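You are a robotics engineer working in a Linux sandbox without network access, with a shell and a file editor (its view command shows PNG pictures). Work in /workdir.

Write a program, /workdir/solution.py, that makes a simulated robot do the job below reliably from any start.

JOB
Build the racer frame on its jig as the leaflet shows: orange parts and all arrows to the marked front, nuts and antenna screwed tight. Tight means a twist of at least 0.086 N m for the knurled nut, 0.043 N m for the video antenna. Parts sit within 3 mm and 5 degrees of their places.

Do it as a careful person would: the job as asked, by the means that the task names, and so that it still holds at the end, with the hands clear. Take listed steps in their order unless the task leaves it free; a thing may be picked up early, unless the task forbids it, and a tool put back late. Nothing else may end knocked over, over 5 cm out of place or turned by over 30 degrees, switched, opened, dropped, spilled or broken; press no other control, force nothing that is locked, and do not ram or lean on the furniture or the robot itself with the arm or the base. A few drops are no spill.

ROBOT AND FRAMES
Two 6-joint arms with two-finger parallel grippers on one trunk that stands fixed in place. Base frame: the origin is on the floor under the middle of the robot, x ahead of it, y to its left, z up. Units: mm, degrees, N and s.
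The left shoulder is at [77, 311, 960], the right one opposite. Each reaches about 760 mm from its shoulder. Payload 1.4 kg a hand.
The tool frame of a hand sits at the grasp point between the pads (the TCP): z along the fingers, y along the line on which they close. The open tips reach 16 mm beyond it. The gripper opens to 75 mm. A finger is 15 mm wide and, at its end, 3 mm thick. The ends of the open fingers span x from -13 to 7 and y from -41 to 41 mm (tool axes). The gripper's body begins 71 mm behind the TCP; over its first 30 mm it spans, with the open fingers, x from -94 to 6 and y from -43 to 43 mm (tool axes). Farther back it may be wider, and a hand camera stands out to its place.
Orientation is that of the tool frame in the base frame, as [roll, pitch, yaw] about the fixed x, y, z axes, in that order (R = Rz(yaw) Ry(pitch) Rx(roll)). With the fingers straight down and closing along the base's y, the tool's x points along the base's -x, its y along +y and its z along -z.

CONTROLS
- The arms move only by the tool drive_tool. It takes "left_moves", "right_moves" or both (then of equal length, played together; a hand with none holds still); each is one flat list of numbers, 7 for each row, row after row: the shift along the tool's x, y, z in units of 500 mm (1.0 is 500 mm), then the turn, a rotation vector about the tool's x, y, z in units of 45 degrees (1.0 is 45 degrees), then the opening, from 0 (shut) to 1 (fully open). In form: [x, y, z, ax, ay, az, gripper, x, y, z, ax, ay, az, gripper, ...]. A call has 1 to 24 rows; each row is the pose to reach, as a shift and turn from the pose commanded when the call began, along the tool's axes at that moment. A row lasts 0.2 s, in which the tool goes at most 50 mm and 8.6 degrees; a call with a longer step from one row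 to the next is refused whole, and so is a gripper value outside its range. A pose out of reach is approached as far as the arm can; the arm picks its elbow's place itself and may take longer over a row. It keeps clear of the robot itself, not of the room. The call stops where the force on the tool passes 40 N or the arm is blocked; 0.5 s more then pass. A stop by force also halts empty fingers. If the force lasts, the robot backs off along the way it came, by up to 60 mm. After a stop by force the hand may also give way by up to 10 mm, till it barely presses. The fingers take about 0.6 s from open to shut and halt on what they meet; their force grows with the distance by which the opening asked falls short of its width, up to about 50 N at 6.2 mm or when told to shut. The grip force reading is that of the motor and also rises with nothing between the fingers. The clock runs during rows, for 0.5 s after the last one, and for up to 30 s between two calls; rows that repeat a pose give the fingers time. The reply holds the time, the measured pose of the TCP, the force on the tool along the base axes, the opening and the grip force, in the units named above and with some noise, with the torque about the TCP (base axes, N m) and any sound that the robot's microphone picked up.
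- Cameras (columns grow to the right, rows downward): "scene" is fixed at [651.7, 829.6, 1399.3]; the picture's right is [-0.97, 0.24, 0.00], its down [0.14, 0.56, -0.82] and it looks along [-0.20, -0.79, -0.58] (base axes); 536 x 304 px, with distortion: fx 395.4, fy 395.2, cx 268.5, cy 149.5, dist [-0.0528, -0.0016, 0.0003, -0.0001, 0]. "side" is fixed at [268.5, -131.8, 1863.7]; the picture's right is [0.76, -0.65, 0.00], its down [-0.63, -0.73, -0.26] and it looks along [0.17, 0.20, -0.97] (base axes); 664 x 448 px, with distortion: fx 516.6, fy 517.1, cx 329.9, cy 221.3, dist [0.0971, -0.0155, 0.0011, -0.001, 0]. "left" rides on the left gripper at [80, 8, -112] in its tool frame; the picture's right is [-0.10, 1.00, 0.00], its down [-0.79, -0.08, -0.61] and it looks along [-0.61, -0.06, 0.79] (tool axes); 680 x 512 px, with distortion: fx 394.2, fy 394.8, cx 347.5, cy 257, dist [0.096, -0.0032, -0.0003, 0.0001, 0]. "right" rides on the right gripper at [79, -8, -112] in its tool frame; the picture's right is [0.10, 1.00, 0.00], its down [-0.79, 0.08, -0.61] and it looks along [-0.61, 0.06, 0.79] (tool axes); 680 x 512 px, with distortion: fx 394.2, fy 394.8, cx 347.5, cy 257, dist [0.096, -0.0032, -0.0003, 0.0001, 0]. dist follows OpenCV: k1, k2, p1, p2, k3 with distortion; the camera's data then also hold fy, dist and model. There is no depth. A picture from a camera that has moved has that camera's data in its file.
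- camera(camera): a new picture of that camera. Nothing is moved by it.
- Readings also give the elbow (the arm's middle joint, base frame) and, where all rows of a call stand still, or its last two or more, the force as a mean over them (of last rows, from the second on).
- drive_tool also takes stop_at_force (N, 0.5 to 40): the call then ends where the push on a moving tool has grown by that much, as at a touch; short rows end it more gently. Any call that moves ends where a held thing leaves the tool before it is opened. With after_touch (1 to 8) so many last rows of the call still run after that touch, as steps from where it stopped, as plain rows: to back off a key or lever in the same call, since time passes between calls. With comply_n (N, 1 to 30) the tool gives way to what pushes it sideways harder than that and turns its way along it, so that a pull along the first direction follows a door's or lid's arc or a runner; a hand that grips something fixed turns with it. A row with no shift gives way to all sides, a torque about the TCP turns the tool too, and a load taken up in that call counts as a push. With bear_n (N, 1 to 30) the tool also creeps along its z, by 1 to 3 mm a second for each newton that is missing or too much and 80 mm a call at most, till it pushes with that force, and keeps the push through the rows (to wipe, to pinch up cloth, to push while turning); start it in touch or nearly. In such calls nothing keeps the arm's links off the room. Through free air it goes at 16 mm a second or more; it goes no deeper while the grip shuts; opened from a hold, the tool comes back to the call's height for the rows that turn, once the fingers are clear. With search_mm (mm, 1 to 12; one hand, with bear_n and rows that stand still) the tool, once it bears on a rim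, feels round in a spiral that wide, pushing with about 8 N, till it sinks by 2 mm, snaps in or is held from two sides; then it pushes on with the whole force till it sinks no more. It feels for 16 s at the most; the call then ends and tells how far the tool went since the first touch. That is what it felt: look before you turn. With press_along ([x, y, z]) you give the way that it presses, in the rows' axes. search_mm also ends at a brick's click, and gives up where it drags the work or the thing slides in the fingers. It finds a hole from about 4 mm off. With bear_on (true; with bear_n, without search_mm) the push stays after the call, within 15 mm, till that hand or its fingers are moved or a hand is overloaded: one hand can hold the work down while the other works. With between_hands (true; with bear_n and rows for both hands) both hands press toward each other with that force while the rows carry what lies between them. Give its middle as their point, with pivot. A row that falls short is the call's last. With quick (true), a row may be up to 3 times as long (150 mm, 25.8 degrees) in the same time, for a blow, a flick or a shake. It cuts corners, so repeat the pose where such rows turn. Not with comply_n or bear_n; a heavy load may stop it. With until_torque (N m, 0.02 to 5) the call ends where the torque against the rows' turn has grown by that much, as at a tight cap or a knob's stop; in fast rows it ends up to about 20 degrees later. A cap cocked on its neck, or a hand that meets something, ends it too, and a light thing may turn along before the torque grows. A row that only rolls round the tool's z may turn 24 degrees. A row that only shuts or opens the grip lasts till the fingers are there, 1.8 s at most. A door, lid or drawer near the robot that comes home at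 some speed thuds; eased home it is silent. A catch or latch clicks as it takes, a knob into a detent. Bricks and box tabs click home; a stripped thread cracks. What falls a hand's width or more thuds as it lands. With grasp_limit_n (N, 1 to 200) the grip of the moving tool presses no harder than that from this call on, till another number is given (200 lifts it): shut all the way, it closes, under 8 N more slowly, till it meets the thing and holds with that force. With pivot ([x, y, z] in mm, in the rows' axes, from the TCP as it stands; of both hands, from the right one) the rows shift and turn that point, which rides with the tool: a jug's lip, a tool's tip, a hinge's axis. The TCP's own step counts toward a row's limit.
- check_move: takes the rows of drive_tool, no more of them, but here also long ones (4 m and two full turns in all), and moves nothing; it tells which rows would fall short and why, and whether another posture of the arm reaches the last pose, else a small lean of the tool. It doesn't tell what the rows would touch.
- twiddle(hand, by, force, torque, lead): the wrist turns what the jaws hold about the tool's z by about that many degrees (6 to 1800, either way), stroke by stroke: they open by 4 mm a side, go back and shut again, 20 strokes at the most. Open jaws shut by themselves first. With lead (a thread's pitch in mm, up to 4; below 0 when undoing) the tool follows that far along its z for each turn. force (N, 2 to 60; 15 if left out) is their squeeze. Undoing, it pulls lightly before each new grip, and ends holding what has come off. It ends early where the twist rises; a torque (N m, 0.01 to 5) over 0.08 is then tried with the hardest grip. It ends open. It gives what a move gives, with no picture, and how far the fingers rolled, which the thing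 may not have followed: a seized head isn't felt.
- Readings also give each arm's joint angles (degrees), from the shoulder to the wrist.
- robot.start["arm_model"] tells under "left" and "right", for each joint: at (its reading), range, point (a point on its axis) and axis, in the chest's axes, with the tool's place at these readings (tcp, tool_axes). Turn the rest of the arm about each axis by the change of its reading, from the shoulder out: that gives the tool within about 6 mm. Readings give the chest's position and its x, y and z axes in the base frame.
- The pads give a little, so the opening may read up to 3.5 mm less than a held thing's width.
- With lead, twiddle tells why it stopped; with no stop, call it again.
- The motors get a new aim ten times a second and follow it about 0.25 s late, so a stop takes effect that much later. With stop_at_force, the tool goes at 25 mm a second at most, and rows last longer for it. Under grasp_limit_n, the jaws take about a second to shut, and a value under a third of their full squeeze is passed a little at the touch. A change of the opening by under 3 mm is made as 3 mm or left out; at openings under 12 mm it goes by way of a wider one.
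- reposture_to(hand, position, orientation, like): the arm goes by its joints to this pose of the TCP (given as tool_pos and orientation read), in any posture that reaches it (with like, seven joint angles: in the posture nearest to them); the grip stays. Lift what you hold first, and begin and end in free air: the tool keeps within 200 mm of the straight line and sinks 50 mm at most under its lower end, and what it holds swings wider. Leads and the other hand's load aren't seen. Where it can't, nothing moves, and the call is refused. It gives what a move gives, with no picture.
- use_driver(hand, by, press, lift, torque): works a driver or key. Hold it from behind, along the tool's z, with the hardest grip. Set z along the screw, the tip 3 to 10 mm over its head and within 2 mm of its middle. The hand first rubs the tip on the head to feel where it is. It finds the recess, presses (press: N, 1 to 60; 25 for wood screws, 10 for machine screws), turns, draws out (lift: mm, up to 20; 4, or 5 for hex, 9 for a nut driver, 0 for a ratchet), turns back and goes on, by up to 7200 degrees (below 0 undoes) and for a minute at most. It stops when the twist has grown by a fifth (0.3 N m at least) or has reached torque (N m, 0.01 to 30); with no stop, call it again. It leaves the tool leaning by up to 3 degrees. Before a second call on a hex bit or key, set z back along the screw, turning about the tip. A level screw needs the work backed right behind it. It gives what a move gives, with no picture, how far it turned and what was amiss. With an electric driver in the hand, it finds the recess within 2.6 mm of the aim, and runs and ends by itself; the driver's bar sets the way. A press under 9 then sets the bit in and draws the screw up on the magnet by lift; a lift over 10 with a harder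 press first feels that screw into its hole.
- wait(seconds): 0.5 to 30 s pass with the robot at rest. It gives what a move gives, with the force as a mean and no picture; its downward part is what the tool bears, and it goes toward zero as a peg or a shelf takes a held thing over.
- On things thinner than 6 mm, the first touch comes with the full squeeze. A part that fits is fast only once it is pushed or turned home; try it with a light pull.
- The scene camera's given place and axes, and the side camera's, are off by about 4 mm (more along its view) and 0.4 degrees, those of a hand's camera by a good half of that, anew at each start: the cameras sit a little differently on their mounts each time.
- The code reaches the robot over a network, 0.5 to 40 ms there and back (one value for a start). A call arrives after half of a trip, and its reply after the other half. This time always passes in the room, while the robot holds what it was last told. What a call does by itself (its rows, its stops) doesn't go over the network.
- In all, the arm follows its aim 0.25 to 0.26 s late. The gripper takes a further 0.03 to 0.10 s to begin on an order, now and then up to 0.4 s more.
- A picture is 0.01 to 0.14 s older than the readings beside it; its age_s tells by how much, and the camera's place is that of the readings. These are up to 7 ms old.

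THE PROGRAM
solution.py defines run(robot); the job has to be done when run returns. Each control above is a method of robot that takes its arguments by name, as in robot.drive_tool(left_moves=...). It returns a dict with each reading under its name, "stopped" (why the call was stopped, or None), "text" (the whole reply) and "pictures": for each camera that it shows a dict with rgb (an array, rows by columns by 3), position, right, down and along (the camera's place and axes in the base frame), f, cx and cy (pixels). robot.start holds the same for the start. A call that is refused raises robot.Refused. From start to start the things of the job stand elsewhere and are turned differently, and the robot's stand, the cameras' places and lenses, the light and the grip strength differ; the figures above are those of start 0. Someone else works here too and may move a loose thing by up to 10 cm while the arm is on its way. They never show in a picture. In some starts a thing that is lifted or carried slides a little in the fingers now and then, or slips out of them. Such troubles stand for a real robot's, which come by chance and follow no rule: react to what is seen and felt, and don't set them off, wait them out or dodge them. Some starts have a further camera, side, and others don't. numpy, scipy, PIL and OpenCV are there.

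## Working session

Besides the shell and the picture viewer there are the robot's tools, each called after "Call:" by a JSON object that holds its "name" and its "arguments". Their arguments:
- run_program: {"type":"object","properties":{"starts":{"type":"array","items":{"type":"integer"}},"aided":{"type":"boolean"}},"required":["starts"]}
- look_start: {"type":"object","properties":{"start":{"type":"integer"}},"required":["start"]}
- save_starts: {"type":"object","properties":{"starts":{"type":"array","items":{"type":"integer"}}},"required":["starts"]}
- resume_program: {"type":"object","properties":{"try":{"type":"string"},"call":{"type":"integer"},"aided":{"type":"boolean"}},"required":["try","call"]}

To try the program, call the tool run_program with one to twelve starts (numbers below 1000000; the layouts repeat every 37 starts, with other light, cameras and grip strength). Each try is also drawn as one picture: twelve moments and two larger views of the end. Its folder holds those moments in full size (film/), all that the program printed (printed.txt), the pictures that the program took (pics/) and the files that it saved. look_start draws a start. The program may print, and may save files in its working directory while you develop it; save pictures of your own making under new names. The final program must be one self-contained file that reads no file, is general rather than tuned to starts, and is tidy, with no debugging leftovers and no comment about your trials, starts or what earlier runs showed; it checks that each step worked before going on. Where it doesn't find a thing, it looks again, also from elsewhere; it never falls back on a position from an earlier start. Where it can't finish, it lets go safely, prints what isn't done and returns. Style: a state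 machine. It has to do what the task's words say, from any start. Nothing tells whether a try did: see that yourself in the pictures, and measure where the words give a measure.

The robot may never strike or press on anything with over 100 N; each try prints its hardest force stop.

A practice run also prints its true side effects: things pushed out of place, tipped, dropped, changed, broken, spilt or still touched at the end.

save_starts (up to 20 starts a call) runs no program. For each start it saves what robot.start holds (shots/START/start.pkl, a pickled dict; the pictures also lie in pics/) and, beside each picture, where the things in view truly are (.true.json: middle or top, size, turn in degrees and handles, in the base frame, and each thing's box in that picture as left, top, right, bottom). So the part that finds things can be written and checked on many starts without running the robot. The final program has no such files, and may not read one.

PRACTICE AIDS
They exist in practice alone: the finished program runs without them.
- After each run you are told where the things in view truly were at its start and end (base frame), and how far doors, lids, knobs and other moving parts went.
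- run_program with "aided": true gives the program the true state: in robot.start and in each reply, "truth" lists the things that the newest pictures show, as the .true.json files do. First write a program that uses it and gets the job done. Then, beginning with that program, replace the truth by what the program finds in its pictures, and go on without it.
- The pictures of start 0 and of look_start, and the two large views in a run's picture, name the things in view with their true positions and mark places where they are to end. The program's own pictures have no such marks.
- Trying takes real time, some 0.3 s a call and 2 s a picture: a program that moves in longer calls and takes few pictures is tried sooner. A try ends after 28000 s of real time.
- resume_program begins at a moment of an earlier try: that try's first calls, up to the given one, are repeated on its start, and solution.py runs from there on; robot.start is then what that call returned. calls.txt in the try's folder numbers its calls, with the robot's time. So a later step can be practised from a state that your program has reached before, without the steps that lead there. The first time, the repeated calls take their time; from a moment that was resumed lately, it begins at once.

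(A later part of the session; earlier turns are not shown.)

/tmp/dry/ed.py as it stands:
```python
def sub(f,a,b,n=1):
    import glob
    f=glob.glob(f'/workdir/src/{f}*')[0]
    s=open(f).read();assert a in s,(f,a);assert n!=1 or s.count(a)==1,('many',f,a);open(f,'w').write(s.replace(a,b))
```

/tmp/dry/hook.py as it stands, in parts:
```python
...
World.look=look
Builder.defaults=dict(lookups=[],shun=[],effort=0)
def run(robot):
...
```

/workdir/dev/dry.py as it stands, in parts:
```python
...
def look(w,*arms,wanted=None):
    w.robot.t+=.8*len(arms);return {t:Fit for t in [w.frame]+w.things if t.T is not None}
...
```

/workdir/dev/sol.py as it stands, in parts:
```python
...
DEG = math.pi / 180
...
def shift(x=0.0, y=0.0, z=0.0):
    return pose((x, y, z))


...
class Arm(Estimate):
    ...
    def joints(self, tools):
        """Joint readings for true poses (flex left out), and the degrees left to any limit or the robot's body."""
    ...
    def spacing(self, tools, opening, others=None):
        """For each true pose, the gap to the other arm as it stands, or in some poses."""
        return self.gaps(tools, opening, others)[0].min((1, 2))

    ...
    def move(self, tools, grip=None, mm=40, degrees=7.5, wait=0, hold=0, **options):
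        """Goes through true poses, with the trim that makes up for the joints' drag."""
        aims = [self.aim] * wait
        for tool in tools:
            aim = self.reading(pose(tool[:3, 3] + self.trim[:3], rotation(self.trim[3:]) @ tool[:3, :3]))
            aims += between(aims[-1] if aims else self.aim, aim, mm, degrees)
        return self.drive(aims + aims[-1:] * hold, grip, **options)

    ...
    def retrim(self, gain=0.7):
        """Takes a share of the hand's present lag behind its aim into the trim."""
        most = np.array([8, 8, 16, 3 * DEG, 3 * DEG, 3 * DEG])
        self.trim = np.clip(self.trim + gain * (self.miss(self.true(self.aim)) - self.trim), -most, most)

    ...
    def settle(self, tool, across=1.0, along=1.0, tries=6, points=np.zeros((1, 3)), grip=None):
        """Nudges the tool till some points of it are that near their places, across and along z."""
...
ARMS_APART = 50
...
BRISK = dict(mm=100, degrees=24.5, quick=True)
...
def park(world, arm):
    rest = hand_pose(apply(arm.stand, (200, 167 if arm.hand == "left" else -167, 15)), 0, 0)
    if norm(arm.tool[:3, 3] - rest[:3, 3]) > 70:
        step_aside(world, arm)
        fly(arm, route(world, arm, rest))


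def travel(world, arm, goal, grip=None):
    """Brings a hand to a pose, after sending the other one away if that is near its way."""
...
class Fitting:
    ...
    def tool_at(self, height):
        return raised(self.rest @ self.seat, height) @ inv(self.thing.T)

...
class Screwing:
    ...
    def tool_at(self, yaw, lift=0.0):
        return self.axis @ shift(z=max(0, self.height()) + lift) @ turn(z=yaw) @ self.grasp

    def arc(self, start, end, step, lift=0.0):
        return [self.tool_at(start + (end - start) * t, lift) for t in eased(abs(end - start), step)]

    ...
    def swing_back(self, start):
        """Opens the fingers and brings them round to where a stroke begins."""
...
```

```bash
cd /workdir; cat src/40_arm.py src/50_kinds.py
```

```text
# ---------------------------------------------------------------- the arms

UPPER, FORE, ELBOW_BEND, WRIST, SHOULDER_OUT = 264.0, 252.2, 13.77 * DEG, 74.0, 20.0
TCP_FROM_WRIST = np.array([44.0, 0.0, 166.3])
DOWN = np.diag([-1.0, 1.0, -1.0])
LOWEST = np.array([-140, -88, 30, -88, -88, -118]) * DEG
HIGHEST = np.array([140, 118, 175, 88, 88, 118]) * DEG
OPEN = 75.0
SLAB_FRONT, SLAB_TOP, SLAB_BOTTOM, PEDESTAL = 100.0, -110.0, -160.0, 45.0
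HAND_BALLS = np.array([(-44, 0, -175, 48), (-44, 0, -130, 48), (30, 0, -122, 28), (76, 0, -120, 30)], float)


def hand_pose(point, yaw, tilt):
    """The tool at a point: its fingers lean forward by tilt, and forward is at yaw."""
    return pose(point) @ turn(y=-tilt, z=yaw) @ pose(R=DOWN)


def forward(q):
    """Tool pose in the shoulder's frame, its Jacobian (tool frame) and the joints' loads."""
    swing = turn(z=q[0] / DEG)[:3, :3]
    out, across = swing[:, 0], swing[:, 1]
    pitch = q[1] + q[2] + q[3] - math.pi
    shoulder = SHOULDER_OUT * out
    elbow = shoulder + UPPER * (math.sin(q[1]) * out + math.cos(q[1]) * UP)
    fore = q[1] + q[2] - ELBOW_BEND
    wrist = elbow + FORE * (math.sin(fore) * out + math.cos(fore) * UP)
    link = swing @ rotation([0, pitch, 0])
    centre = wrist - WRIST * link[:, 2]
    R = link @ rotation([q[4], 0, 0]) @ rotation([0, 0, q[5]]) @ DOWN
    tcp = centre + R @ TCP_FROM_WRIST
    points = np.array([0 * UP, shoulder, elbow, wrist, centre, centre])
    axes = np.array([UP, across, across, across, link[:, 0], -R[:, 2]])
    J = np.vstack([R.T @ np.cross(axes, tcp - points).T, R.T @ axes.T])
    masses = np.array([0, 1.2, 1.0, 0.4, 0.4, 0.7])
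    middles = np.array([shoulder, (shoulder + elbow) / 2, (elbow + wrist) / 2, (wrist + centre) / 2,
                        centre, tcp + R @ [-40, 0, -90]])
    levers = np.cumsum((masses[:, None] * middles)[::-1], 0)[::-1] - np.cumsum(masses[::-1])[::-1, None] * points
    return pose(tcp, R), J, (np.cross(levers, -0.00981 * UP) * axes).sum(1)


def backward(T, least_bend=0.0):
    """Joint angles for tool poses in the shoulder's frame, and the degrees left to any limit."""
    R = T[..., :3, :3] @ DOWN
    centre = T[..., :3, 3] - T[..., :3, :3] @ TCP_FROM_WRIST
    swing = np.arctan2(centre[..., 1], centre[..., 0])
    c, s = np.cos(swing)[..., None], np.sin(swing)[..., None]
    out, across = c * R[..., 0, :] + s * R[..., 1, :], c * R[..., 1, :] - s * R[..., 0, :]
    pitch = np.arctan2(out[..., 2], R[..., 2, 2])
    u = np.hypot(centre[..., 0], centre[..., 1]) + WRIST * np.sin(pitch) - SHOULDER_OUT
    z = centre[..., 2] + WRIST * np.cos(pitch)
    cosine = (u * u + z * z - UPPER ** 2 - FORE ** 2) / (2 * UPPER * FORE)
    bend = np.arccos(np.clip(cosine, -1, math.cos(least_bend)))
    upper = np.arctan2(u, z) - np.arctan2(FORE * np.sin(bend), UPPER + FORE * np.cos(bend))
    elbow = bend + ELBOW_BEND
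    q = np.stack([swing, upper, elbow, pitch + math.pi - upper - elbow,
                  -np.arcsin(np.clip(across[..., 2], -1, 1)), np.arctan2(across[..., 0], across[..., 1])], -1)
    room = np.minimum(q - LOWEST, HIGHEST - q).min(-1) / DEG
    return q, room - 100 * np.maximum(cosine - 1, 0)


def body_gap(T):
    """For tool poses in the shoulder's frame, the hand's gap to the slab and the pedestal under the arm."""
    x, y, z = np.moveaxis(T[..., :3, :3] @ HAND_BALLS[:, :3].T + T[..., :3, 3:], -2, 0)
    slab = np.hypot(np.maximum(x - SLAB_FRONT, 0), np.maximum(np.maximum(z - SLAB_TOP, SLAB_BOTTOM - z), 0))
    return (np.minimum(slab, np.hypot(x, y) - PEDESTAL) - HAND_BALLS[:, 3]).min(-1)


def tool_reading(reply, hand):
    return pose(reply[hand + "_tool_pos"]) @ turn(*reply[hand + "_orientation"])


def between(A, B, mm, degrees):
    """Poses from A (left out) to B, in steps of at most that length and turn."""
    count = max(1, math.ceil(max(norm(B[:3, 3] - A[:3, 3]) / mm, angle_between(A, B) / degrees)))
    return [blend(A, B, (i + 1) / count) for i in range(count)]


def hand_distance(points, opening):
    """Rough signed distance of points (tool frame) from the hand with its camera."""
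    x, y, z = points[..., 0], np.abs(points[..., 1]), points[..., 2]

    def box(*sides):
        sides = np.array(sides)
        return np.sqrt((np.maximum(sides, 0) ** 2).sum(0)) + np.minimum(sides.max(0), 0)

    back = np.interp(z, (-71, -55, -40, -20, 0, 16), (-94, -72, -50, -31, -16, -4))
    outer = np.interp(z, (-71, -45, -28, -8, 4, 16), (28, 21.5, 14, 7.2, 4.9, 3)) + opening / 2
    inner = np.interp(z, (-62, -8, 4), (3, 1, 0)) + opening / 2
    finger = box(np.maximum(x - 6.5, 0.78 * (back - x)), np.maximum(inner - y, 0.95 * (y - outer)),
                 np.maximum(z - 16, -71 - z))
    body = box(np.abs(x + 42) - 53, y - max(46, opening / 2 + 28), np.abs(z + 84) - 22)
    wrist = box(np.abs(x + 50) - 48, y - 48, np.abs(z + 190) - 85)
    camera = box(np.abs(x - 45) - 50, y - 22, np.abs(z + 120) - 20)
    return np.minimum(np.minimum(finger, body), np.minimum(wrist, camera))


def hand_corners(opening):
    """The points of the hand that can come nearest to a flat top (tool frame)."""
    tip, body = opening / 2 + 3, max(46, opening / 2 + 28)
    side = [(6.5, tip, 16), (-4, tip, 16), (-95, body, -62), (11, body, -62), (95, 22, -100), (95, 22, -140)]
    return np.array(side + [(x, -y, z) for x, y, z in side])


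class Trouble(Exception):
    """A step that did not work out."""


class Estimate:
    """Something whose errors have their block in the one covariance that all estimates share."""

    SIZE = 6

    def join(self, shared, first):
        self.shared, self.at = shared, slice(first, first + self.SIZE)

    @property
    def cov(self):
        return self.shared[self.at, self.at].copy()

    def loosen(self, cov):
        self.shared[self.at, self.at] += cov

    def forget(self, kept):
        """Keeps only a share of what is known about each error."""
        self.shared[self.at] *= np.reshape(kept, (-1, 1))
        self.shared[:, self.at] *= kept


class Arm(Estimate):
    """One arm. Its readings are off; the pictures teach by how much.

    The errors are: joint offsets, joint flex under load, the shoulder's pose, the hand's
    pose, and a rest that holds only near the pose of the last picture.
    """

    SIZE = 30
    REST, ASTRAY = spread(0.6, 0.15), spread(6, 1.5)

    def __init__(self, robot, hand, board):
        start = robot.start
        self.robot, self.hand = robot, hand
        points = start["arm_model"][hand]["point"]
        chest = pose(start["chest position"], np.array(start["chest axes"]).T)
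        self.shoulder = chest @ shift(points[0][0], points[0][1], points[1][2])
        self.stand = inv(board) @ self.shoulder
        self.rig = self.mount = inv(tool_reading(start, hand)) @ View(start["pictures"][hand]).given
        self.mount_cov = spread(2.8, 0.25)
        self.fingers = [finger_shape(1), finger_shape(-1)]
        self.errors = np.zeros(self.SIZE)
        self.take(start)
        self.aim = self.pictured = self.read
        self.trim = np.zeros(6)
        self.grip = min(1.0, self.opening / OPEN)
        self.held = self.other = None
        self.stop = ""

    def join(self, shared, first):
        super().join(shared, first)
        self.loosen(block_diag(np.eye(6) * (2.2 * DEG) ** 2, np.eye(6) * (0.5 * DEG) ** 2,
                               carry(spread(8, 0.6), inv(self.stand)), spread(0.4, 0.25), self.REST))

    def correct(self, step):
        self.errors = self.errors + step

    def age(self):
        """Lets the rest fade by the way gone since the last picture."""
        way = norm(self.read[:3, 3] - self.pictured[:3, 3]) + 3 * angle_between(self.read, self.pictured)
        fade = np.r_[np.ones(24), np.full(6, math.exp(-(way + min(4 * way, 6) + 1) / 200))]
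        self.errors, self.pictured = self.errors * fade, self.read
        self.forget(fade)
        self.loosen(block_diag(np.zeros((24, 24)), (1 - fade[-1] ** 2) * self.REST))

    def take(self, reply):
        self.read = inv(self.shoulder) @ tool_reading(reply, self.hand)
        self.opening = reply[self.hand + "_gripper_width"]
        self.squeeze = reply[self.hand + "_gripper_force"]  #D
        self.force = np.array(reply[self.hand + "_force"])
        self.torque = np.array(reply[self.hand + "_torque"])

    def call(self, control, **arguments):
        try:
            reply = getattr(self.robot, control)(**arguments)
        except self.robot.Refused as refusal:
            raise Trouble(f"a move was refused: {refusal}") from refusal
        if self.hand + "_tool_pos" in reply:
            for arm in (self, self.other):
                arm.take(reply)
        return reply

    def _ends(self):
        e = self.errors
        return self.stand @ untwist(e[12:18]), untwist(e[18:24] + e[24:])

    def model(self, read):
        """The true pose for a reading, and how it changes with the errors."""
        q = backward(read)[0]
        load = forward(q + self.errors[:6])[2]
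        T, J, _ = forward(q + self.errors[:6] + self.errors[6:12] * load)
        stand, hand = self._ends()
        return stand @ T @ hand, np.hstack([J, J * load, adjoint(inv(T)), np.eye(6), np.eye(6)])

    def true(self, read):
        return self.model(read)[0]

    @property
    def tool(self):
        return self.true(self.read)

    def joints(self, tools):
        """Joint readings for true poses (flex left out), and the degrees left to any limit or the robot's body."""
        stand, hand = self._ends()
        local = inv(stand) @ tools @ inv(hand)
        q, room = backward(local)
        q = q - self.errors[:6] - self.errors[6:12] * [0, 6, 4, 0.5, 0, 0]
        room = np.where(room < -12, room, np.minimum(q - LOWEST, HIGHEST - q).min(-1) / DEG)
        return q, np.minimum(room, (body_gap(local) - 18) / 2.5)

    def reading(self, tool):
        stand, hand = self._ends()
        q = backward(inv(stand) @ tool @ inv(hand))[0]
        read = forward(q - self.errors[:6] - self.errors[6:12] * forward(q)[2])[0]
        return forward(backward(read, LOWEST[2] - ELBOW_BEND - DEG)[0])[0]

    def balls(self, tools, opening):
        """For each true pose, the balls (middle, radius) that hold the arm; the last four hold the fingers."""
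        stand, hand = self._ends()
        q = backward(inv(stand) @ tools @ inv(hand))[0][:, :, None]
        out = np.hstack([np.cos(q[:, 0]), np.sin(q[:, 0]), 0 * q[:, 0]])
        fore = q[:, 1] + q[:, 2] - ELBOW_BEND
        upper, lower = (mm * (np.sin(a) * out + np.cos(a) * UP) for mm, a in ((UPPER, q[:, 1]), (FORE, fore)))
        links = [SHOULDER_OUT * out + u * upper + v * lower
                 for u, v in ((0.5, 0), (0.75, 0), (1, 0), (1, 0.25), (1, 0.5), (1, 0.75), (1, 1))]
        half = opening / 2
        pairs = [(-68, 14 + half / 2, -84, 38), (-16, 14 + half / 2, -84, 38), (-28, half + 9, -45, 30), (-9, half + 3, -6, 21)]
        own = np.vstack([HAND_BALLS, [(x, side * y, z, r) for x, y, z, r in pairs for side in (1, -1)]])
        middles = np.concatenate([apply(stand, np.stack(links, 1)),
                                  own[:, :3] @ tools[:, :3, :3].transpose(0, 2, 1) + tools[:, None, :3, 3]], 1)
        return np.dstack([middles, middles[..., 0] * 0 + np.r_[[50] * len(links), own[:, 3]]])

    def spacing(self, tools, opening, others=None):
        """For each true pose, the gap to the other arm as it stands, or in some poses."""
        return self.gaps(tools, opening, others)[0].min((1, 2))

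    def gaps(self, tools, opening, others=None):
        """The gaps and the ways from each ball of the other arm to each of this one."""
        other = self.other
        theirs = other.balls(other.tool[None] if others is None else others, other.opening + 6).reshape(-1, 4)
        ours = self.balls(np.array(tools), opening)[:, :, None]
        ways = ours[..., :3] - theirs[:, :3]
        return np.linalg.norm(ways, axis=-1) - ours[..., 3] - theirs[:, 3], ways

    def finger_bodies(self, tool, opening=None):
        half = (opening or self.opening) / 2
        return [(shape, tool @ shift(y=side * half)) for shape, side in zip(self.fingers, (1, -1))]

    def picture(self):
        view = View(self.call("camera", camera=self.hand)["pictures"][self.hand])
        if self.mount_cov is not None:
            self.calibrate(view)
        return view

    def calibrate(self, view):
        """Finds where the camera sits on the hand, from the fingers' edges."""
        jaws = Shape()
        for shape, T in self.finger_bodies(np.eye(4)):
            jaws.add(shape, T)
        guess = Guess(jaws, inv(self.rig), carry(self.mount_cov, self.rig))
        view.sight(guess, [])
        fit = view.locate(guess, [], 2500, 3)
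        note('mount', self.hand, fit.share, twist(inv(self.rig) @ inv(fit.T)))  #D
        if fit.share > 0.55:
            self.mount = inv(fit.T)
            self.mount_cov = None if fit.share > 0.75 else self.mount_cov

    def rows(self, aims):
        """The numbers that drive_tool and check_move take for some poses (as read)."""
        steps = [twist(inv(self.aim) @ aim) for aim in aims]
        return {self.hand + "_moves": [float(v) for step in steps for v in (*step[:3] / 500, *step[3:] / DEG / 45, self.grip)]}

    def drive(self, aims, grip=None, **options):
        """Plays poses (as read) row by row. Tells whether the arm got through unstopped."""
        self.grip = self.grip if grip is None else float(np.clip(grip / OPEN, 0, 1))
        for first in range(0, len(aims), 24):
            part = aims[first:first + 24]
            reply = self.call("drive_tool", **self.rows(part), **options)
            trace(self, part)  #D
            self.aim = part[-1]
            self.stop = reply["stopped"] or ""
            if self.stop or "out of reach" in reply["text"] or norm(self.read[:3, 3] - self.aim[:3, 3]) > 40:
                note('stopped', self.hand, reply["stopped"], twist(inv(self.aim) @ self.read))  #D
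                self.aim, self.trim = self.read, np.zeros(6)
                return False
        return True

    def meets_other(self, tools, others=()):
        """Whether the robot would hold back this arm on a way, or then the other on a way of its own."""
        ours = [self.reading(T) for T in thin(np.array(tools), 14)]
        theirs = [self.other.reading(T) for T in others]
        try:
            reply = self.robot.check_move(**self.rows(ours + ours[-1:] * len(theirs)),
                                          **self.other.rows([self.other.aim] * len(ours) + theirs))
        except self.robot.Refused:
            return True
        return "other arm" in reply["text"]

    def move(self, tools, grip=None, mm=40, degrees=7.5, wait=0, hold=0, **options):
        """Goes through true poses, with the trim that makes up for the joints' drag."""
        aims = [self.aim] * wait
        for tool in tools:
            aim = self.reading(pose(tool[:3, 3] + self.trim[:3], rotation(self.trim[3:]) @ tool[:3, :3]))
            aims += between(aims[-1] if aims else self.aim, aim, mm, degrees)
        return self.drive(aims + aims[-1:] * hold, grip, **options)

    def miss(self, tool):
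        """The shift and turn (world axes) that are left to a true pose."""
        now = self.tool
        return np.concatenate([tool[:3, 3] - now[:3, 3], rotvec(tool[:3, :3] @ now[:3, :3].T)])

    def retrim(self, gain=0.7):
        """Takes a share of the hand's present lag behind its aim into the trim."""
        most = np.array([8, 8, 16, 3 * DEG, 3 * DEG, 3 * DEG])
        self.trim = np.clip(self.trim + gain * (self.miss(self.true(self.aim)) - self.trim), -most, most)

    def trim_for_descent(self):
        """Sets the trim for a short way down, on which the joints' drag leaves the hand high and a little far out."""
        self.retrim(1)
        outward = unit((self.tool[:3, 3] - self.stand[:3, 3]) * [1, 1, 0])
        across = self.trim[:3] * [1, 1, 0] - outward * (self.trim[:3] @ outward)
        self.trim = 0.78 * self.trim + np.r_[0.15 * across - 0.6 * outward - 1.8 * UP, 0, 0, 0]

    def off(self, tool, points):
        """How far the worst of some points of the tool is off sideways, and their mean height."""
        off = apply(self.tool, points) - apply(tool, points)
        note('  off', off.mean(0), -self.miss(tool)[3:] / DEG, 'worst', np.linalg.norm(off[:, :2], axis=1).max(), 'trim', self.trim * [1, 1, 1, 57, 57, 57], 'F', self.force)  #D
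        return np.linalg.norm(off[:, :2], axis=1).max(), off[:, 2].mean()

    def settle(self, tool, across=1.0, along=1.0, tries=6, points=np.zeros((1, 3)), grip=None):
        """Nudges the tool till some points of it are that near their places, across and along z."""
        for _ in range(tries):
            if not self.move([tool], grip, mm=6, degrees=2, hold=1):
                raise Trouble("the hand ran into something")
            sideways, height = self.off(tool, points)
            if sideways < across and abs(height) < along:
                return True
            self.retrim(np.array([0.7, 0.7, 0.7 * (abs(height) > along / 2), 0.6, 0.6, 0.6]))
        return False

    def jaws(self, opening, rows=3, **options):
        self.drive([self.aim] * rows, opening, **options)


# ---------------------------------------------------------------- what can be done with each kind

Thread = collections.namedtuple("Thread", "length depth squeeze torque")


class Kind:
    """A kind of part: how it looks, how it can lie and how it can be held.

    rests lists the directions (own frame) that may point down, the usual ones first.
    A contact is (middle, directions of the approach about z, width, depths of the tips, cost),
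    and may add the fingers' leans and a roll about x for a part on its side.
    holes lists (x, y, z of the hole's lower end). twin is the turn about z that changes nothing.
    A thread has its length, the tips' depth while turning, and the squeeze and torque that tighten it.
    """

    def __init__(self, name, shape, colour, patch, rests, contacts, holes, usual=1, twin=360, thread=None):
        self.name, self.shape, self.colour, self.patch = name, shape, colour, patch
        self.twin, self.usual, self.thread, self.rival = twin, usual, thread, None
        self.holes = np.array(holes, float)
        self.cloud = shape.cloud()
        self.middle = (self.cloud.min(0) + self.cloud.max(0)) / 2
        self.radius = np.linalg.norm(self.cloud - self.middle, axis=1).max()
        self.anchor = shape.spots[shape.spots[:, 6] == colour, :3].mean(0)
        self.rests = [self.resting(unit(down)) for down in rests]
        self.twins = np.array([turn(z=yaw) for yaw in range(0, 360, twin or 15)])
        rows = [row for contact in contacts for row in self.holds(*contact)]
        self.grasps, self.widths, self.touches, self.costs = (np.array(column) for column in zip(*rows))

    def resting(self, down):
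        axis = np.cross(down, -UP)
        axis = unit(axis) if norm(axis) > 1e-6 else np.array([1.0, 0, 0])
        T = pose(R=rotation(axis * math.acos(-down[2])))
        return shift(z=-apply(T, self.cloud)[:, 2].min()) @ T

    def holds(self, middle, yaws, width, depths, cost, tilts=range(-30, 61, 6), roll=0):
        for yaw, tilt, (rank, depth) in itertools.product(yaws, tilts, enumerate(depths)):
            slope = np.clip(tilt, 0, 90) * DEG
            d = depth / (math.cos(slope) + math.sin(slope)) if depth < 9 else depth - 2 * math.sin(2 * slope)
            G = pose(middle) @ turn(x=roll) @ hand_pose((0, 0, 0), yaw, tilt) @ shift(min(d, 7) - 6, 0, d - 16)
            if hand_distance(apply(inv(G), self.cloud), width + 2).min() > -0.2:
                yield G, width, middle, cost + 0.4 * rank


def all_kinds():
    around, steep = range(0, 360, 15), range(-96, 133, 6)
    down = (0, 0, -1)
    outer, inner = [(*(c * OUTER), 0) for c in CORNERS], [(*(c * INNER), 0) for c in CORNERS]
    sleeves = [(0, OUTER, 7), (0, -OUTER, 7)]
    by_sleeve = [contact for y in (OUTER, -OUTER) for contact in (
        ((0, y, 23), around[::2], 10.7, (8,), 3), ((0, y, 19), around[::2], 10.7, (9,), 3, (-108, -90, -72, 72, 90, 108)))]
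    waist = [((x, 0, 1), (0,), 42, (5.5, 3.5, 1.3), abs(x) / 10) for x in (0, 4, -4)]
    kinds = {}
    for colour, name in ((ORANGE, "orange"), (BLUE, "blue")):
        kinds[name] = Kind(
            name + " motor arm", motor_shape(colour), colour, 24, [down] + [(-0.09, y, z) for z in (-0.03, 0.5) for y in (1, -1)],
            [((0, 0, 15), around, 27.6, (6.5,), 1.0), ((-40, 0, 2.5), (0, 180), 12.4, (6, 1.3), 0.0),
             ((0, 0, 15), (75, 90, 105, 255, 270, 285), 27.6, (6.5,), 1.5, range(66, 139, 6)),
             ((0, 0, 15), (75, 90, 105, 255, 270, 285), 27.6, (6.5,), 1.5, range(-90, -35, 6))]
            + [((x, 0, width / 2), (0, 180), width, (4,), cost, range(-30, 61, 6), roll)
               for x, width, cost in ((-42, 7.8, 1.5), (-66, 5, 6)) for roll in (90, -90)],
            [((x - 80) * math.sqrt(2), 0, 0) for x in (OUTER, INNER)])
    kinds["clamp"] = Kind("arm clamp", clamp_shape(), GREY, 30, [down], waist, outer + inner, twin=180)
    kinds["top"] = Kind("top plate", top_shape(), GREY, 30, [down], waist, outer, twin=180)
    for key, name, shape, colour, width in (("speed", "speed controller", speed_shape(), GREEN, 40),
                                            ("flight", "flight controller", flight_shape(), RED, 38)):
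        kinds[key] = Kind(name, shape, colour, 18, [down],
                          [((0, 0, 4), range(0, 360, 90), width, (5, 2.8), 0)], inner)
    kinds["cage"] = Kind(
        "camera cage", cage_shape(), ORANGE, 24, [down, (-1, 0, 0), (-0.45, 1, 0), (-0.45, -1, 0), (0, 0, 1)],
        [((x, 0, 22), (0, 180), 28, (10, 6), abs(x + 28) / 10, steep) for x in (-28, -32)] + by_sleeve, sleeves)
    kinds["tail"] = Kind(
        "tail mount", tail_shape(), BLUE, 20, [down, (1, 0, 0), (0.45, 1, 0), (0.45, -1, 0), (0, 0, 1)],
        [((x, 0, 21), (0, 180), 27.6, (10, 6), abs(x - 29) / 10, steep) for x in (29, 34)]
        + [((29, 0, 22), (90, 270), 25.6, (9,), 0.3)] + by_sleeve, sleeves, usual=4)
    kinds["nut"] = Kind("knurled nut", nut_shape(), PURPLE, 8, [down, (1, 0, 0)],
                        [((0, 0, 6.5), (0,), 15, (4.8, 3.3), 0, steep)], [(0, 0, 0)], twin=0, thread=Thread(4.3, 2.6, 42, 0.12))
    kinds["antenna"] = Kind("video antenna", antenna_shape(), RED, 9, [down, (1, 0, -0.05)],
                            [((0, 0, 45), (0,), 16.6, (6, 4), 0, steep)], [(0, 0, 0)], usual=2, twin=0,
                            thread=Thread(3.5, 5, 26, 0.07))
    for a, b in (("orange", "blue"), ("clamp", "top")):
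        kinds[a].rival, kinds[b].rival = kinds[b], kinds[a]
    return kinds


class Thing(Estimate):
    """One part. T is its pose in the world, or in the tool's frame while it is held."""

    def __init__(self, kind):
        self.kind = kind
        self.T = self.last = self.goal = self.holder = self.width = None
        self.near = 1e9

    @property
    def lying(self):
        return self.T is not None and self.holder is None

    @property
    def place(self):
        return self.holder.tool @ self.T if self.holder else self.T

    def set(self, T, cov):
        self.T = T
        self.forget(0.0)
        self.loosen(cov)

    def correct(self, step):
        if self.T is not None:
            self.T = self.T @ untwist(step)

    def lose(self):
        if self.T is not None:
            self.last = apply(self.place, self.kind.middle)
        if self.holder:
            self.holder.held = None
        self.T = self.holder = self.goal = None
        self.near = 1e9
```

```bash
cd /workdir; cat src/60_world.py; cat dev/ed.py dev/s.sh dev/g.sh dev/build.py
```

```text
# ---------------------------------------------------------------- the bench as it is known

MAT_LEVEL = -11.0
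SEEN_WELL, SEEN_BADLY = 0.55, 0.36


def on_board(points, margin=0.0):
    x, y = np.asarray(points)[..., 0], np.asarray(points)[..., 1]
    return (np.abs(x + 30) < 150 + margin) & (np.abs(y) < 340 + margin)


def ground(points, margin=0.0):
    return np.where(on_board(points, margin), 0.0, MAT_LEVEL)


def support(points, margin=0.0):
    """The level of the highest fixed top under any of some points."""
    x, y = points[:, 0], points[:, 1]
    tops = [top for x0, x1, middle, top in RAILS
            if ((x > x0 - margin) & (x < x1 + margin) & (np.abs(y - middle) < 4 + margin)).any()]
    return max(tops, default=ground(points, margin).max())


def doubt_about(T, point, mm, degrees):
    """Covariance in T's own frame of shifts and turns along the world's axes about its point."""
    return carry(spread(np.array(mm), np.array(degrees)), inv(T) @ pose(apply(T, point)))


def find_board(robot):
    """The board's pose in the base frame, from the fixed cameras."""
    shape = Shape()
    shape.add(board_shape(), np.eye(4))
    shape.add(base_shape(), np.eye(4))
    shape.edges = np.vstack([shape.edges[shape.edges[:, 2] < 0.1], shape.edges[shape.edges[:, 2] > 0.1][::6]])
    shape.spots = np.vstack([shape.spots[shape.spots[:, 6] >= MAT], shape.spots[shape.spots[:, 6] < MAT][::5]])
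    best = None
    for name in ("scene", "side"):
        if name not in robot.start["pictures"]:
            continue
        view = View(robot.start["pictures"][name])
        guess = Guess(shape, inv(view.given) @ shift(520, 0, 740), spread(np.array([80, 100, 10]), np.array([0.3, 0.3, 3])))
        view.sight(guess, [])
        guess = view.locate(guess, [], 8000, 4)
        if best is None or guess.quality > best[0]:
            best = guess.quality, view.given @ guess.T
    note('board', best[0], twist(best[1]))  #D
    return best[1]


class World:
    """The board, the parts and the two arms: one Kalman filter, fed by the hands' pictures."""

    def __init__(self, robot):
        self.robot = robot
        self.board, self.slab = board_shape(), Shape()
        self.slab.slab(oblong(-140, SLAB_FRONT + 5, -740, 740), SLAB_BOTTOM, SLAB_TOP + 5)
        self.kinds = all_kinds()
        counts = dict(orange=2, blue=2, nut=4)
        self.things = [Thing(kind) for key, kind in self.kinds.items() for _ in range(counts.get(key, 1))]
        self.frame = Thing(Kind("bottom plate", base_shape(), GREY, 30, [], [((0, 0, 99), (0,), 1, (1,), 0)], [(0, 0, 19)]))
        leaflet = [(145 + 0.7 * z, y, z - 11) for y in range(-270, 271, 15) for z in range(0, 271, 15)]
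        tray = [(x, y, 15) for x in range(135, 270, 15) for y in range(240, 390, 15)]
        rim = [(-180, y, 0) for y in range(-340, 341, 3)] + [(x, y, 0) for x in range(-180, 121, 3) for y in (-340, 340)]
        self.fixtures = np.vstack([self.board.cloud(self.board.solids[1:]), leaflet, tray, rim])
        place = find_board(robot)
        self.arms = left, right = [Arm(robot, hand, place) for hand in ("left", "right")]
        left.other, right.other = right, left
        self.estimates = [left, right, self.frame] + self.things
        ends = np.cumsum([estimate.SIZE for estimate in self.estimates])
        self.cov = np.zeros((ends[-1], ends[-1]))
        for estimate, end in zip(self.estimates, ends):
            estimate.join(self.cov, end - estimate.SIZE)
        self.frame.T, self.frame.goal = np.eye(4), np.eye(4)
        self.built, self.kept_clear = [self.frame], None
        self.disturb()

    def lying(self):
        return [thing for thing in [self.frame] + self.things if thing.lying]

    def missing(self):
        return [thing for thing in self.things if thing.T is None]

    def mounted(self):
        return [thing for thing in self.lying() if thing.goal is not None]

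    def build_in(self, thing):
        """From now on a seated thing goes where the frame goes."""
        thing.goal = blend(thing.goal, inv(self.frame.T) @ thing.T, 0.7)
        self.built.append(thing)

    def tie(self):
        """Puts the built-in things on their seats, with no more doubt than their play on the pins."""
        for thing in self.built[1:]:
            A = adjoint(inv(thing.goal))
            thing.T = self.frame.T @ thing.goal
            self.cov[thing.at] = A @ self.cov[self.frame.at]
            self.cov[:, thing.at] = self.cov[:, self.frame.at] @ A.T
            thing.loosen(self.play(thing))

    @staticmethod
    def play(thing):
        return carry(spread(0.35, np.array([0.5, 0.5, 1.0])), pose(thing.kind.holes.mean(0)))

    def sees_frame(self, fits):
        """Whether the fits show the frame, with all that is built on it, well."""
        shown = [fits[thing] for thing in self.built if thing in fits]
        return self.frame in fits and np.average([g.share for g in shown], weights=[len(g.edges) for g in shown]) > SEEN_WELL

    def disturb(self, tilt=0.15):
        """Allows for what a touch may have done to the frame and the parts on it."""
        H = np.zeros((len(self.cov), 6))
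        for thing in self.mounted():
            H[thing.at] = adjoint(inv(thing.T) @ shift(z=19))
            thing.loosen(doubt_about(thing.T, thing.kind.middle, [0.2, 0.2, 0.1], [0.2, 0.2, 0.4]) * (thing is not self.frame))
        self.cov += H @ spread(np.array([0.4, 0.4, 0.1 + 0.25 * tilt]), np.array([tilt, 0.4 * tilt, 0.3])) @ H.T

    def obstacles(self, but=()):
        return np.vstack([self.fixtures] + [apply(t.T, t.kind.cloud) for t in self.lying() if t not in but])

    def placed(self, thing):
        """The pose of a thing (None: of the board) in the world, and how all the errors move it."""
        H = np.zeros((6, len(self.cov)))
        if thing is None:
            return np.eye(4), H
        H[:, thing.at] = np.eye(6)
        if not thing.holder:
            return thing.T, H
        tool, J = thing.holder.model(thing.holder.read)
        H[:, thing.holder.at] = adjoint(inv(thing.T)) @ J
        return tool @ thing.T, H

    def expected(self, arm, thing):
        """The same in the frame of an arm's camera."""
        T, H = self.placed(thing)
        tool, J = arm.model(arm.read)
        H[:, arm.at] -= adjoint(inv(T) @ tool) @ J
        return inv(tool @ arm.mount) @ T, H

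    def look(self, *arms, wanted=None):
        """Takes a picture with each of some arms and learns from them. Gives each thing's best fit."""
        views = [arm.picture() for arm in arms]
        for arm in self.arms:
            arm.age()
        for thing in self.things:
            if thing.T is not None:
                thing.loosen(doubt_about(thing.T, thing.kind.middle, [0.1, 0.1, 0.1], [0.1, 0.1, 0.1]) * (4 if thing.holder else 1))
        self.tie()
        fits = {}
        for arm, view in zip(arms, views):
            for thing, guess in self.study(arm, view, wanted).items():
                if len(guess.edges) > 11 and guess.share > getattr(fits.get(thing), "share", 0):
                    fits[thing] = guess
        return fits

    def study(self, arm, view, wanted):
        """Fits the board and all things to one picture."""
        T, H = self.expected(arm, None)
        board = Guess(self.board, T, H @ self.cov @ H.T)
        other = arm.other
        own = arm.finger_bodies(inv(arm.mount)) + [(self.slab, T @ arm.stand)]
        view.fingers = own + other.finger_bodies(T @ other.tool)
        balls = other.balls(other.tool[None], other.opening)[0, :-4]
        view.balls = np.column_stack([apply(T, balls[:, :3]), balls[:, 3]])
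        places = {thing: self.placed(thing) for thing in [self.frame] + self.things if thing.T is not None}
        guesses = {thing: Guess(thing.kind.shape, T @ P, thing.cov if thing is arm.held else H @ self.cov @ H.T)
                   for thing, (P, H) in places.items() if view.within(apply(T @ P, thing.kind.middle), -150)}
        free = {thing: guess for thing, guess in guesses.items() if thing is not arm.held}

        def bodies(but=None):
            return [(g.shape, g.T) for g in (board, *guesses.values()) if g is not but]

        def sight_all():
            for g in (board, *guesses.values()):
                view.sight(g, bodies(g))

        sight_all()
        if not self.place_camera(arm, view, board, [g for thing, g in free.items() if thing.lying]):
            note('  camera not placed', arm.hand)  #D
            if np.trace(board.doubt[3:, 3:]) > (1.0 * DEG) ** 2:
                film(view, [board, *guesses.values()], arm, self)  #D
                return {}
        for thing, guess in free.items():
            guess.T = guess.prior = board.T @ places[thing][0]
        view.fingers = own + other.finger_bodies(board.T @ other.tool)
        if np.abs(np.subtract(*(view.project(apply(B, arm.tool[:3, 3] * [1, 1, 0])) for B in (board.T, T)))).max() > 5:
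            sight_all()
        board.prior, board.doubt = board.T, board.cov
        view.refine(board, (1.2, 0.8))
        if self.frame in guesses and self.follow_frame(view, guesses, carry(board.doubt, inv(self.frame.T))) > 1.5:
            sight_all()
        for thing, guess in guesses.items():
            slack = carry(board.doubt, inv(places[thing][0])) * (thing in free)
            if thing not in self.built:
                guesses[thing] = self.follow(view, thing, guess, slack, bodies(guess), thing is wanted or bool(thing.holder))
            elif self.frame in guesses:
                view.refine(guess, (1.5, 1.2, 0.8))
        gone = [thing for thing, g in guesses.items() if self.gone(thing, g, thing is wanted)
                or thing is wanted and thing.goal is None and not thing.holder and g.exposed > 0.6
                and self.mistaken(view, thing.kind, g, bodies(g))]
        shown = {thing: g for thing, g in {None: board, **guesses}.items()
                 if g.evidence and g.share > SEEN_BADLY and len(g.edges) > 11 and thing not in gone}
        self.learn(arm, view, shown)
        board.T, H = self.expected(arm, None)
        board.cov = H @ self.cov @ H.T
        note('look', arm.hand, 'board', board.share, len(board.edges), 'moved', twist(inv(T @ arm.tool) @ board.T @ arm.tool) * [1, 1, 1, 57, 57, 57], ' '.join(f'{t.kind.name[:5]}:{g.share:.2f}/{g.tint:.1f}/{len(g.edges)}' for t, g in guesses.items() if len(g.edges) > 11))  #D
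        for thing in gone:
            note('  gone', thing.kind.name)  #D
            del guesses[thing]
            thing.lose()
        for thing in self.missing():
            guess = self.find(view, board, thing, bodies(), thing is wanted)
            if guess:
                guesses[thing] = guess
        film(view, [board, *guesses.values()], arm, self)  #D
        return guesses

    def learn(self, arm, view, fits):
        """The filter's update with the fits in one picture."""
        if not fits:
            return
        informations, pulls = zip(*(view.testimony(guess) for guess in fits.values()))
        information, total = block_diag(*informations), np.zeros(len(self.cov))
        for _ in range(3):
            poses, H = zip(*(self.expected(arm, thing) for thing in fits))
            H = np.vstack(H)
            away = np.concatenate([twist(inv(T) @ guess.T) for T, guess in zip(poses, fits.values())])
            gain = self.cov @ H.T @ np.linalg.inv(np.eye(len(H)) + information @ H @ self.cov @ H.T)
            step = gain @ (np.concatenate(pulls) + information @ (away + H @ total)) - total
            total = total + step
            for estimate in self.estimates:
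                estimate.correct(step[estimate.at])
        cov = self.cov - gain @ information @ H @ self.cov
        self.cov[:] = (cov + cov.T) / 2
        for thing, guess in fits.items():
            if thing:
                thing.near = min(thing.near, norm(apply(guess.T, thing.kind.middle)))

    @staticmethod
    def place_camera(arm, view, board, guesses):
        """Searches the camera's pose with all that lies on the board as one rigid thing."""
        scene = board.joined(guesses)
        if len(scene.edges) < 30:
            return False
        turns = math.sqrt(np.trace(board.doubt[3:, 3:])) / DEG
        fit = None
        for widen in (1, 0.2, 2.5):
            other = view.locate(scene, None, int(np.clip(4000 * turns ** 1.5, 500, 16000)), 3, 1.6 * widen * board.doubt)
            fit = other if fit is None or other.share > fit.share else fit
            if fit.share > 0.62:
                break
        if fit.share < 0.45:
            other = view.locate(scene, None, 12000, 3, board.doubt + carry(arm.ASTRAY, inv(arm.mount @ board.T)))
            if other.share > max(fit.share + 0.12, 0.5):
                note('  astray', arm.hand, fit.share, other.share, twist(arm.mount @ board.T @ inv(arm.mount @ other.T)) * [1, 1, 1, 57, 57, 57])  #D
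                fit = other
                arm.loosen(block_diag(np.zeros((24, 24)), arm.ASTRAY))
        if fit.share < (0.5 if turns > 1 else 0.36):
            return False
        board.T, board.cov = fit.T, 3 * fit.cov
        return True

    def follow_frame(self, view, guesses, slack):
        """Brings the guesses of the frame and of all on it onto the picture, as one. Tells by how far."""
        frame = guesses[self.frame]
        whole = frame.joined([guesses[thing] for thing in self.built[1:] if thing in guesses])
        fit = self.follow(view, self.frame, whole, slack, None, True)
        step = fit.T @ inv(frame.T)
        for thing in set(self.mounted()) & set(guesses):
            guess = guesses[thing]
            guess.T = guess.prior = step @ guess.T
            if thing in self.built:
                guess.doubt = 3 * carry(fit.cov, inv(thing.goal)) + self.play(thing)
        return norm(fit.T[:3, 3] - whole.T[:3, 3]) + angle_between(fit.T, whole.T)

    @staticmethod
    def follow(view, thing, guess, slack, bodies, matters):
        """Brings a guess onto its thing, searching wider if it matters and isn't there."""
        cov = guess.doubt + slack + carry(spread(0.2, 0.2), pose(thing.kind.middle))
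        fit = view.locate(guess, None, 300 if matters else 120, 2 if matters else 1, 2 * cov)
        if fit.share < (0.6 if matters else SEEN_BADLY) and len(guess.edges) > 25:
            wide = carry(spread(3, 6), pose(guess.edges[:, :3].mean(0)))
            other = view.locate(guess, bodies, 3000, 3, cov + wide)
            if other.share > max(fit.share + 0.1, SEEN_WELL) and len(other.edges) > 0.6 * len(fit.edges):
                note('  jumped', thing.kind.name, fit.share, other.share, twist(inv(guess.T) @ other.T) * [1, 1, 1, 57, 57, 57])  #D
                thing.loosen(wide)
                return other
        return fit

    @staticmethod
    def mistaken(view, kind, guess, bodies):
        """Whether the kind that looks much like this one fits the place better."""
        if not kind.rival or len(guess.edges) < 25:
            return False
        fits = [Guess(k.shape, guess.T, spread(0.5, 0.5)) for k in (kind, kind.rival)]
        for fit in fits:
            view.sight(fit, bodies)
            view.refine(fit, (1.2, 0.8))
        return fits[1].quality > fits[0].quality + 0.02

    @staticmethod
    def gone(thing, guess, wanted):
        if thing.holder or thing.goal is not None or len(guess.edges) < 25:
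            return False
        if wanted:
            return guess.exposed > 0.3 and guess.quality < 0.65
        return guess.exposed > 0.7 and guess.share < SEEN_BADLY and guess.quality < 0.5

    def find(self, view, board, thing, bodies, thorough):
        """Looks all over a picture for a thing whose place isn't known."""
        kind = thing.kind
        best = None
        for rests in (kind.rests[:kind.usual], kind.rests[kind.usual:] if thorough else []):
            for T in self.candidates(view, board, kind, rests, bodies):
                guess = self.fit_resting(view, board, kind, T, bodies)
                if guess and (best is None or guess.quality > best.quality):
                    best = guess
            if best and best.quality > 0.95:
                break
        if best is None or best.share < SEEN_WELL or best.quality < 0.8:
            return None
        T = inv(board.T) @ best.T
        thing.set(T, 3 * best.cov + carry(board.cov, inv(T)) + carry(spread(0.3, 0.3), pose(kind.middle)))
        thing.near = norm(apply(best.T, kind.middle))
        note('  found', kind.name, T[:3, 3], 'yaw', heading(T), 'lean', lean(T), 'share', best.share, best.tint, best.exposed, 'dist', thing.near)  #D
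        return best

    def candidates(self, view, board, kind, rests, bodies):
        """The few poses that best match patches of the kind's colour which nothing explains."""
        eye = inv(board.T)

        def on_level(pixel, z):
            ray = eye[:3, :3] @ view.rays(pixel)[0]
            return eye[:3, 3] + ray * (z - eye[2, 3]) / min(ray[2], -1e-3)

        scale = view.focal[0] / min(400, norm(on_level(view.centre * [1, 0.5], 0) - eye[:3, 3]))
        taken = [apply(t.T, t.kind.cloud[::7]) for t in self.lying() if kind.colour in t.kind.shape.spots[:, 6]]
        taken = cKDTree(np.vstack(taken + [self.fixtures[:1]])[:, :2])
        found = []
        for pixel in view.peaks(kind.colour, kind.patch * scale, 30) if rests else ():
            point = on_level(pixel, kind.anchor[2])
            seen = apply(board.T, point[None])
            if (not on_board(point, 110) or point[0] > 150 or norm(seen) > 520 or taken.query(point[:2])[0] < 5
                    or not view.uncovered(seen, [body for body in bodies if body[0] is not self.board][-1:])[0]):
                continue
            reach = view.focal[0] / norm(seen) * max(3, 0.5 * kind.patch)
            blur = 2 if reach < 9 else 4
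            steps = np.arange(-reach, reach + 1, 0.8 * blur)
            shifts = np.array(list(itertools.product(steps - steps.mean(), repeat=2)))
            for rest in rests:
                anchor = apply(rest, kind.anchor)
                z = support(point + level(circle(kind.radius / 2, 16), 0)) + anchor[2]
                upright = lean(rest) < 1
                for yaw in range(0, max(1, kind.twin) if upright else 360, 6 if kind.radius > 45 else 10):
                    lie = turn(z=yaw) @ pose(-anchor) @ rest
                    scores = view.sweep(kind.shape, board.T @ pose(on_level(pixel, z)) @ lie, shifts, blur)
                    found.append((scores.max(), pose(on_level(pixel + shifts[scores.argmax()], z)) @ lie))
        chosen = []
        for score, T in sorted(found, key=lambda f: -f[0]):
            if len(chosen) < 3 and score > max(0.75, 0.85 * max(f[0] for f in found)) and all(
                    norm(apply(T, kind.middle) - apply(C, kind.middle)) > 8 or angle_between(T, C) > 25 for C in chosen):
                chosen.append(T)
        return chosen

    def fit_resting(self, view, board, kind, T, bodies):
        """Fits a thing near T: flat on a known level if that agrees, else perched anyhow."""
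        def fitted(T, mm, degrees, count):
            guess = Guess(kind.shape, board.T @ T, doubt_about(T, kind.middle, mm, degrees))
            view.sight(guess, bodies)
            return view.locate(guess, bodies, count, 2)

        def on_level(T, z):
            eye, middle = inv(board.T)[:3, 3], apply(T, kind.middle)
            rise = z - apply(T, kind.cloud)[:, 2].min()
            return pose((middle - eye) * rise / (middle - eye)[2]) @ T

        best = fitted(T, [3, 3, 3], [0.3, 0.3, 4], 500)
        if best.exposed < 0.55:
            return None
        rough = inv(board.T) @ best.T
        middle = apply(rough, kind.middle)
        lies = [(z, on_level(rough, z)) for z in (MAT_LEVEL, 0, 7, 8)]
        lies = [T for z, T in lies if z in (support(apply(T, kind.cloud), m) for m in (-3, 1))]
        if best.share > SEEN_BADLY and lies:
            best = max((fitted(T, [1, 1, 0.3], [0.3, 0.3, 1.5], 100) for T in lies), key=lambda g: g.quality)
        if best.share < 0.7 and kind.radius > 10:
            perched = fitted(T, [4, 4, 5], [11, 11, 8], 4000)
            if perched.share > best.share + 0.07:
                best = perched
        if self.mistaken(view, kind, best, bodies):
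            return None
        cloud = apply(inv(board.T) @ best.T, kind.cloud[::3])
        others = [t for t in self.lying() if norm(apply(t.T, t.kind.middle) - middle) < t.kind.radius + kind.radius]
        overlap = max((np.mean(cKDTree(apply(t.T, t.kind.cloud)).query(cloud)[0] < 3) for t in others), default=0)
        return best if best.exposed > 0.55 and len(best.edges) > 20 and overlap < 0.25 else None
def sub(f,a,b,n=1):
    import glob
    f=glob.glob(f'/workdir/src/{f}*')[0]
    s=open(f).read();assert a in s,(f,a);assert n!=1 or s.count(a)==1,('many',f,a);open(f,'w').write(s.replace(a,b))
# s.sh RUN START [width] [lines]
d=/workdir/runs/$1_start$2; echo == $d; grep "PLAN\|SEATED\|TROUBLE\|engaged\|stopped\|gone\|not placed\|END\|Error\|jumped\|NOTE" $d/log.txt | grep -v "held > .*seat" | cut -c1-${3:-150} | uniq -f2 | head -${4:-30}; grep STATE $d/log.txt | tail -1
# g.sh RUN START from to [width] [pattern]
awk -F'[][ ]' -v a=$3 -v b=$4 '$2>=a && $2<=b' /workdir/runs/$1_start$2/log.txt | grep "${6:-gauge\|engaged\|off\|film}" | cut -c1-${5:-150} | sed 's/  */ /g'
import glob,sys
src=''.join(open(f).read() for f in sorted(glob.glob('/workdir/src/*.py')))
hooks=open('/workdir/dev/note.py').read()
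open('/workdir/dev/sol.py','w').write(src+hooks)
if sys.argv[1:]==['final']:
    open('/workdir/solution.py','w').write(''.join(l for l in src.splitlines(True) if not l.rstrip().endswith('#D')))
elif len(sys.argv)>1:
    open('/workdir/solution.py','w').write(src+hooks+''.join('\n\n'+open(f'/workdir/dev/{n}.py').read() for n in sys.argv[1:]))
```

```bash
cd /workdir; cat > /tmp/e.py <<'EOF'
import sys; sys.path.insert(0,'/workdir/dev')
from ed import sub
sub('70','''    q, room = arm.joints(tools)
    free = (room > 2.5) & (q[:, 2] > 37 * DEG)
''','''    q, room = arm.joints(np.array([tools, shift(z=5) @ tools]))
    free = ((room > 2.5) & (q[..., 2] > 37 * DEG)).all(0)
''')
sub('75','''        way = [self.tool_at(yaw, lift) for yaw in np.linspace(self.last, self.first, 9)]
        if arm.spacing(way, self.opening).min() < 2 * ARMS_APART:
            park(world, arm.other)
        travel(world, arm, way[0], self.opening)
        self.look()
        arm.move(self.arc(self.last, self.first, 20, lift), hold=1, **BRISK)
        self.look()
        arm.retrim()
        arm.settle(self.tool_at(self.first), 1.5, 1.2, 4, self.contact)
''','''        yaws = np.linspace(self.last, self.first, 13)
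        way = np.array([self.tool_at(yaw, lift) for yaw in yaws])
        if arm.spacing(way, self.opening).min() < 2 * ARMS_APART:
            park(world, arm.other)
        room = arm.joints(way)[1]
        start, *_, end = yaws[room >= min(1, np.sort(room)[-2])]
        travel(world, arm, self.tool_at(start, lift), self.opening)
        self.look()
        arm.move(self.arc(start, end, 20, lift), hold=1, **BRISK)
        self.look()
        arm.retrim()
        arm.settle(self.tool_at(end), 1.5, 1.2, 4, self.contact)
        if end < self.first:
            self.swing_back(end)
''')
EOF
python3 /tmp/e.py; python3 dev/build.py; cd dev; (timeout 500 python3 dry.py 16 10 2>&1 | tail -30)
```

```text
start 16 missing [] left 0 sim 1277 cpu 48 calls 414 picks 15
start 10 missing [] left 0 sim 1361 cpu 41 calls 517 picks 19
```

```bash
cd /workdir; df -h . | tail -1; du -sh runs; du -sh runs/024_start* | head -3; echo '{"max_wall":9000}' > dev/cfg.json; sed -i 's/Builder.defaults=dict(lookups=\[\],shun=\[\],effort=0)/Builder.defaults=dict(lookups=[],shun=[],effort=0,blocks=0)/' dev/hook.py; python3 dev/build.py hook; wc -l solution.py; cat dev/note.py
```

```text
/dev/vda        252G  6.7G   75G   9% /
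5.1G	runs
582M	runs/024_start0
100M	runs/024_start10
204M	runs/024_start11
2756 solution.py


np.set_printoptions(precision=2,suppress=True,linewidth=200)
NOTE={'file':None,'t':0,'calls':0}
def note(*a):
    s=' '.join(f'{x:.2f}' if isinstance(x,float) else str(x) for x in a)
    if NOTE['file']: NOTE['file'].write(f"[{NOTE['calls']} {NOTE['t']:.0f}] {s}\n");NOTE['file'].flush()
    elif NOTE.get('print',1): print(s)
FILM={'n':0,'dir':None}
def film(view,guesses,arm,world):
    if not FILM['dir']: return
    im=cv2.resize(view.rgb[...,::-1],None,fx=1.5,fy=1.5,interpolation=cv2.INTER_CUBIC)
    for g in guesses:
        col=(255,255,0) if g.share>.55 else (0,255,255) if g.share>.36 else (255,0,255)
        for u,w in ((view.project(apply(g.T,g.edges[:,:3]))+.5)*1.5).astype(int):
            if 0<=u<im.shape[1] and 0<=w<im.shape[0]: im[w,u]=col
    im=np.ascontiguousarray(im[::-1,::-1]);cv2.putText(im,f"{FILM['n']} call {NOTE['calls']} {arm.hand}",(3,16),0,.55,(0,255,255))
    cv2.imwrite(f"{FILM['dir']}/f{FILM['n']:03d}.jpg",im,[1,92]);note('  film',FILM['n']);FILM['n']+=1
def checkpoint(builder,state): pass
def tdesc(T):
    y=T[:3,1];yaw=np.degrees(np.arctan2(-y[0],y[1]));f=np.array([np.cos(yaw*DEG),np.sin(yaw*DEG),0]);return f'y{yaw:.0f}t{np.degrees(np.arctan2(T[:3,2]@f,-T[2,2])):.0f}'
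def tell_plan(b):
    m,th=b.move,b.move.thing;G=inv(th.T) if th.holder else th.kind.grasps[m.grasp]
    note('PLAN',th.kind.name,f"cost {m.cost:.1f} {m.arm.hand} G{G[:3,3].round(1)} "+(tdesc(m.tool)+f' open {m.opening}' if m.tool is not None else 'held')+f" > {tdesc(m.place@G)} "+(f"seat rel {m.detail}" if m.station.seat else f"@{m.place[0,3]:.0f},{m.place[1,3]:.0f}"))
def trace(arm,aims): pass
def true_turn(thing,world):
    tr=getattr(world.robot,'truth',None) or [];b=[t for t in tr if t['name']=='top plate']
    if not b: return ''
    ts=[t for t in tr if t['name']==thing.kind.name and norm((np.array(t['centre'])-b[0]['centre']-thing.goal[:3,3])[:2])<12]
    return ' '.join(f"TRUE z{t['centre'][2]:.0f} y{t['yaw']:.0f} t{t['tilt']}" for t in ts)+' arms '+' '.join(f"{wrap(4*t['yaw']-180)/4:.0f}" for t in tr if 'motor' in t['name'])
```

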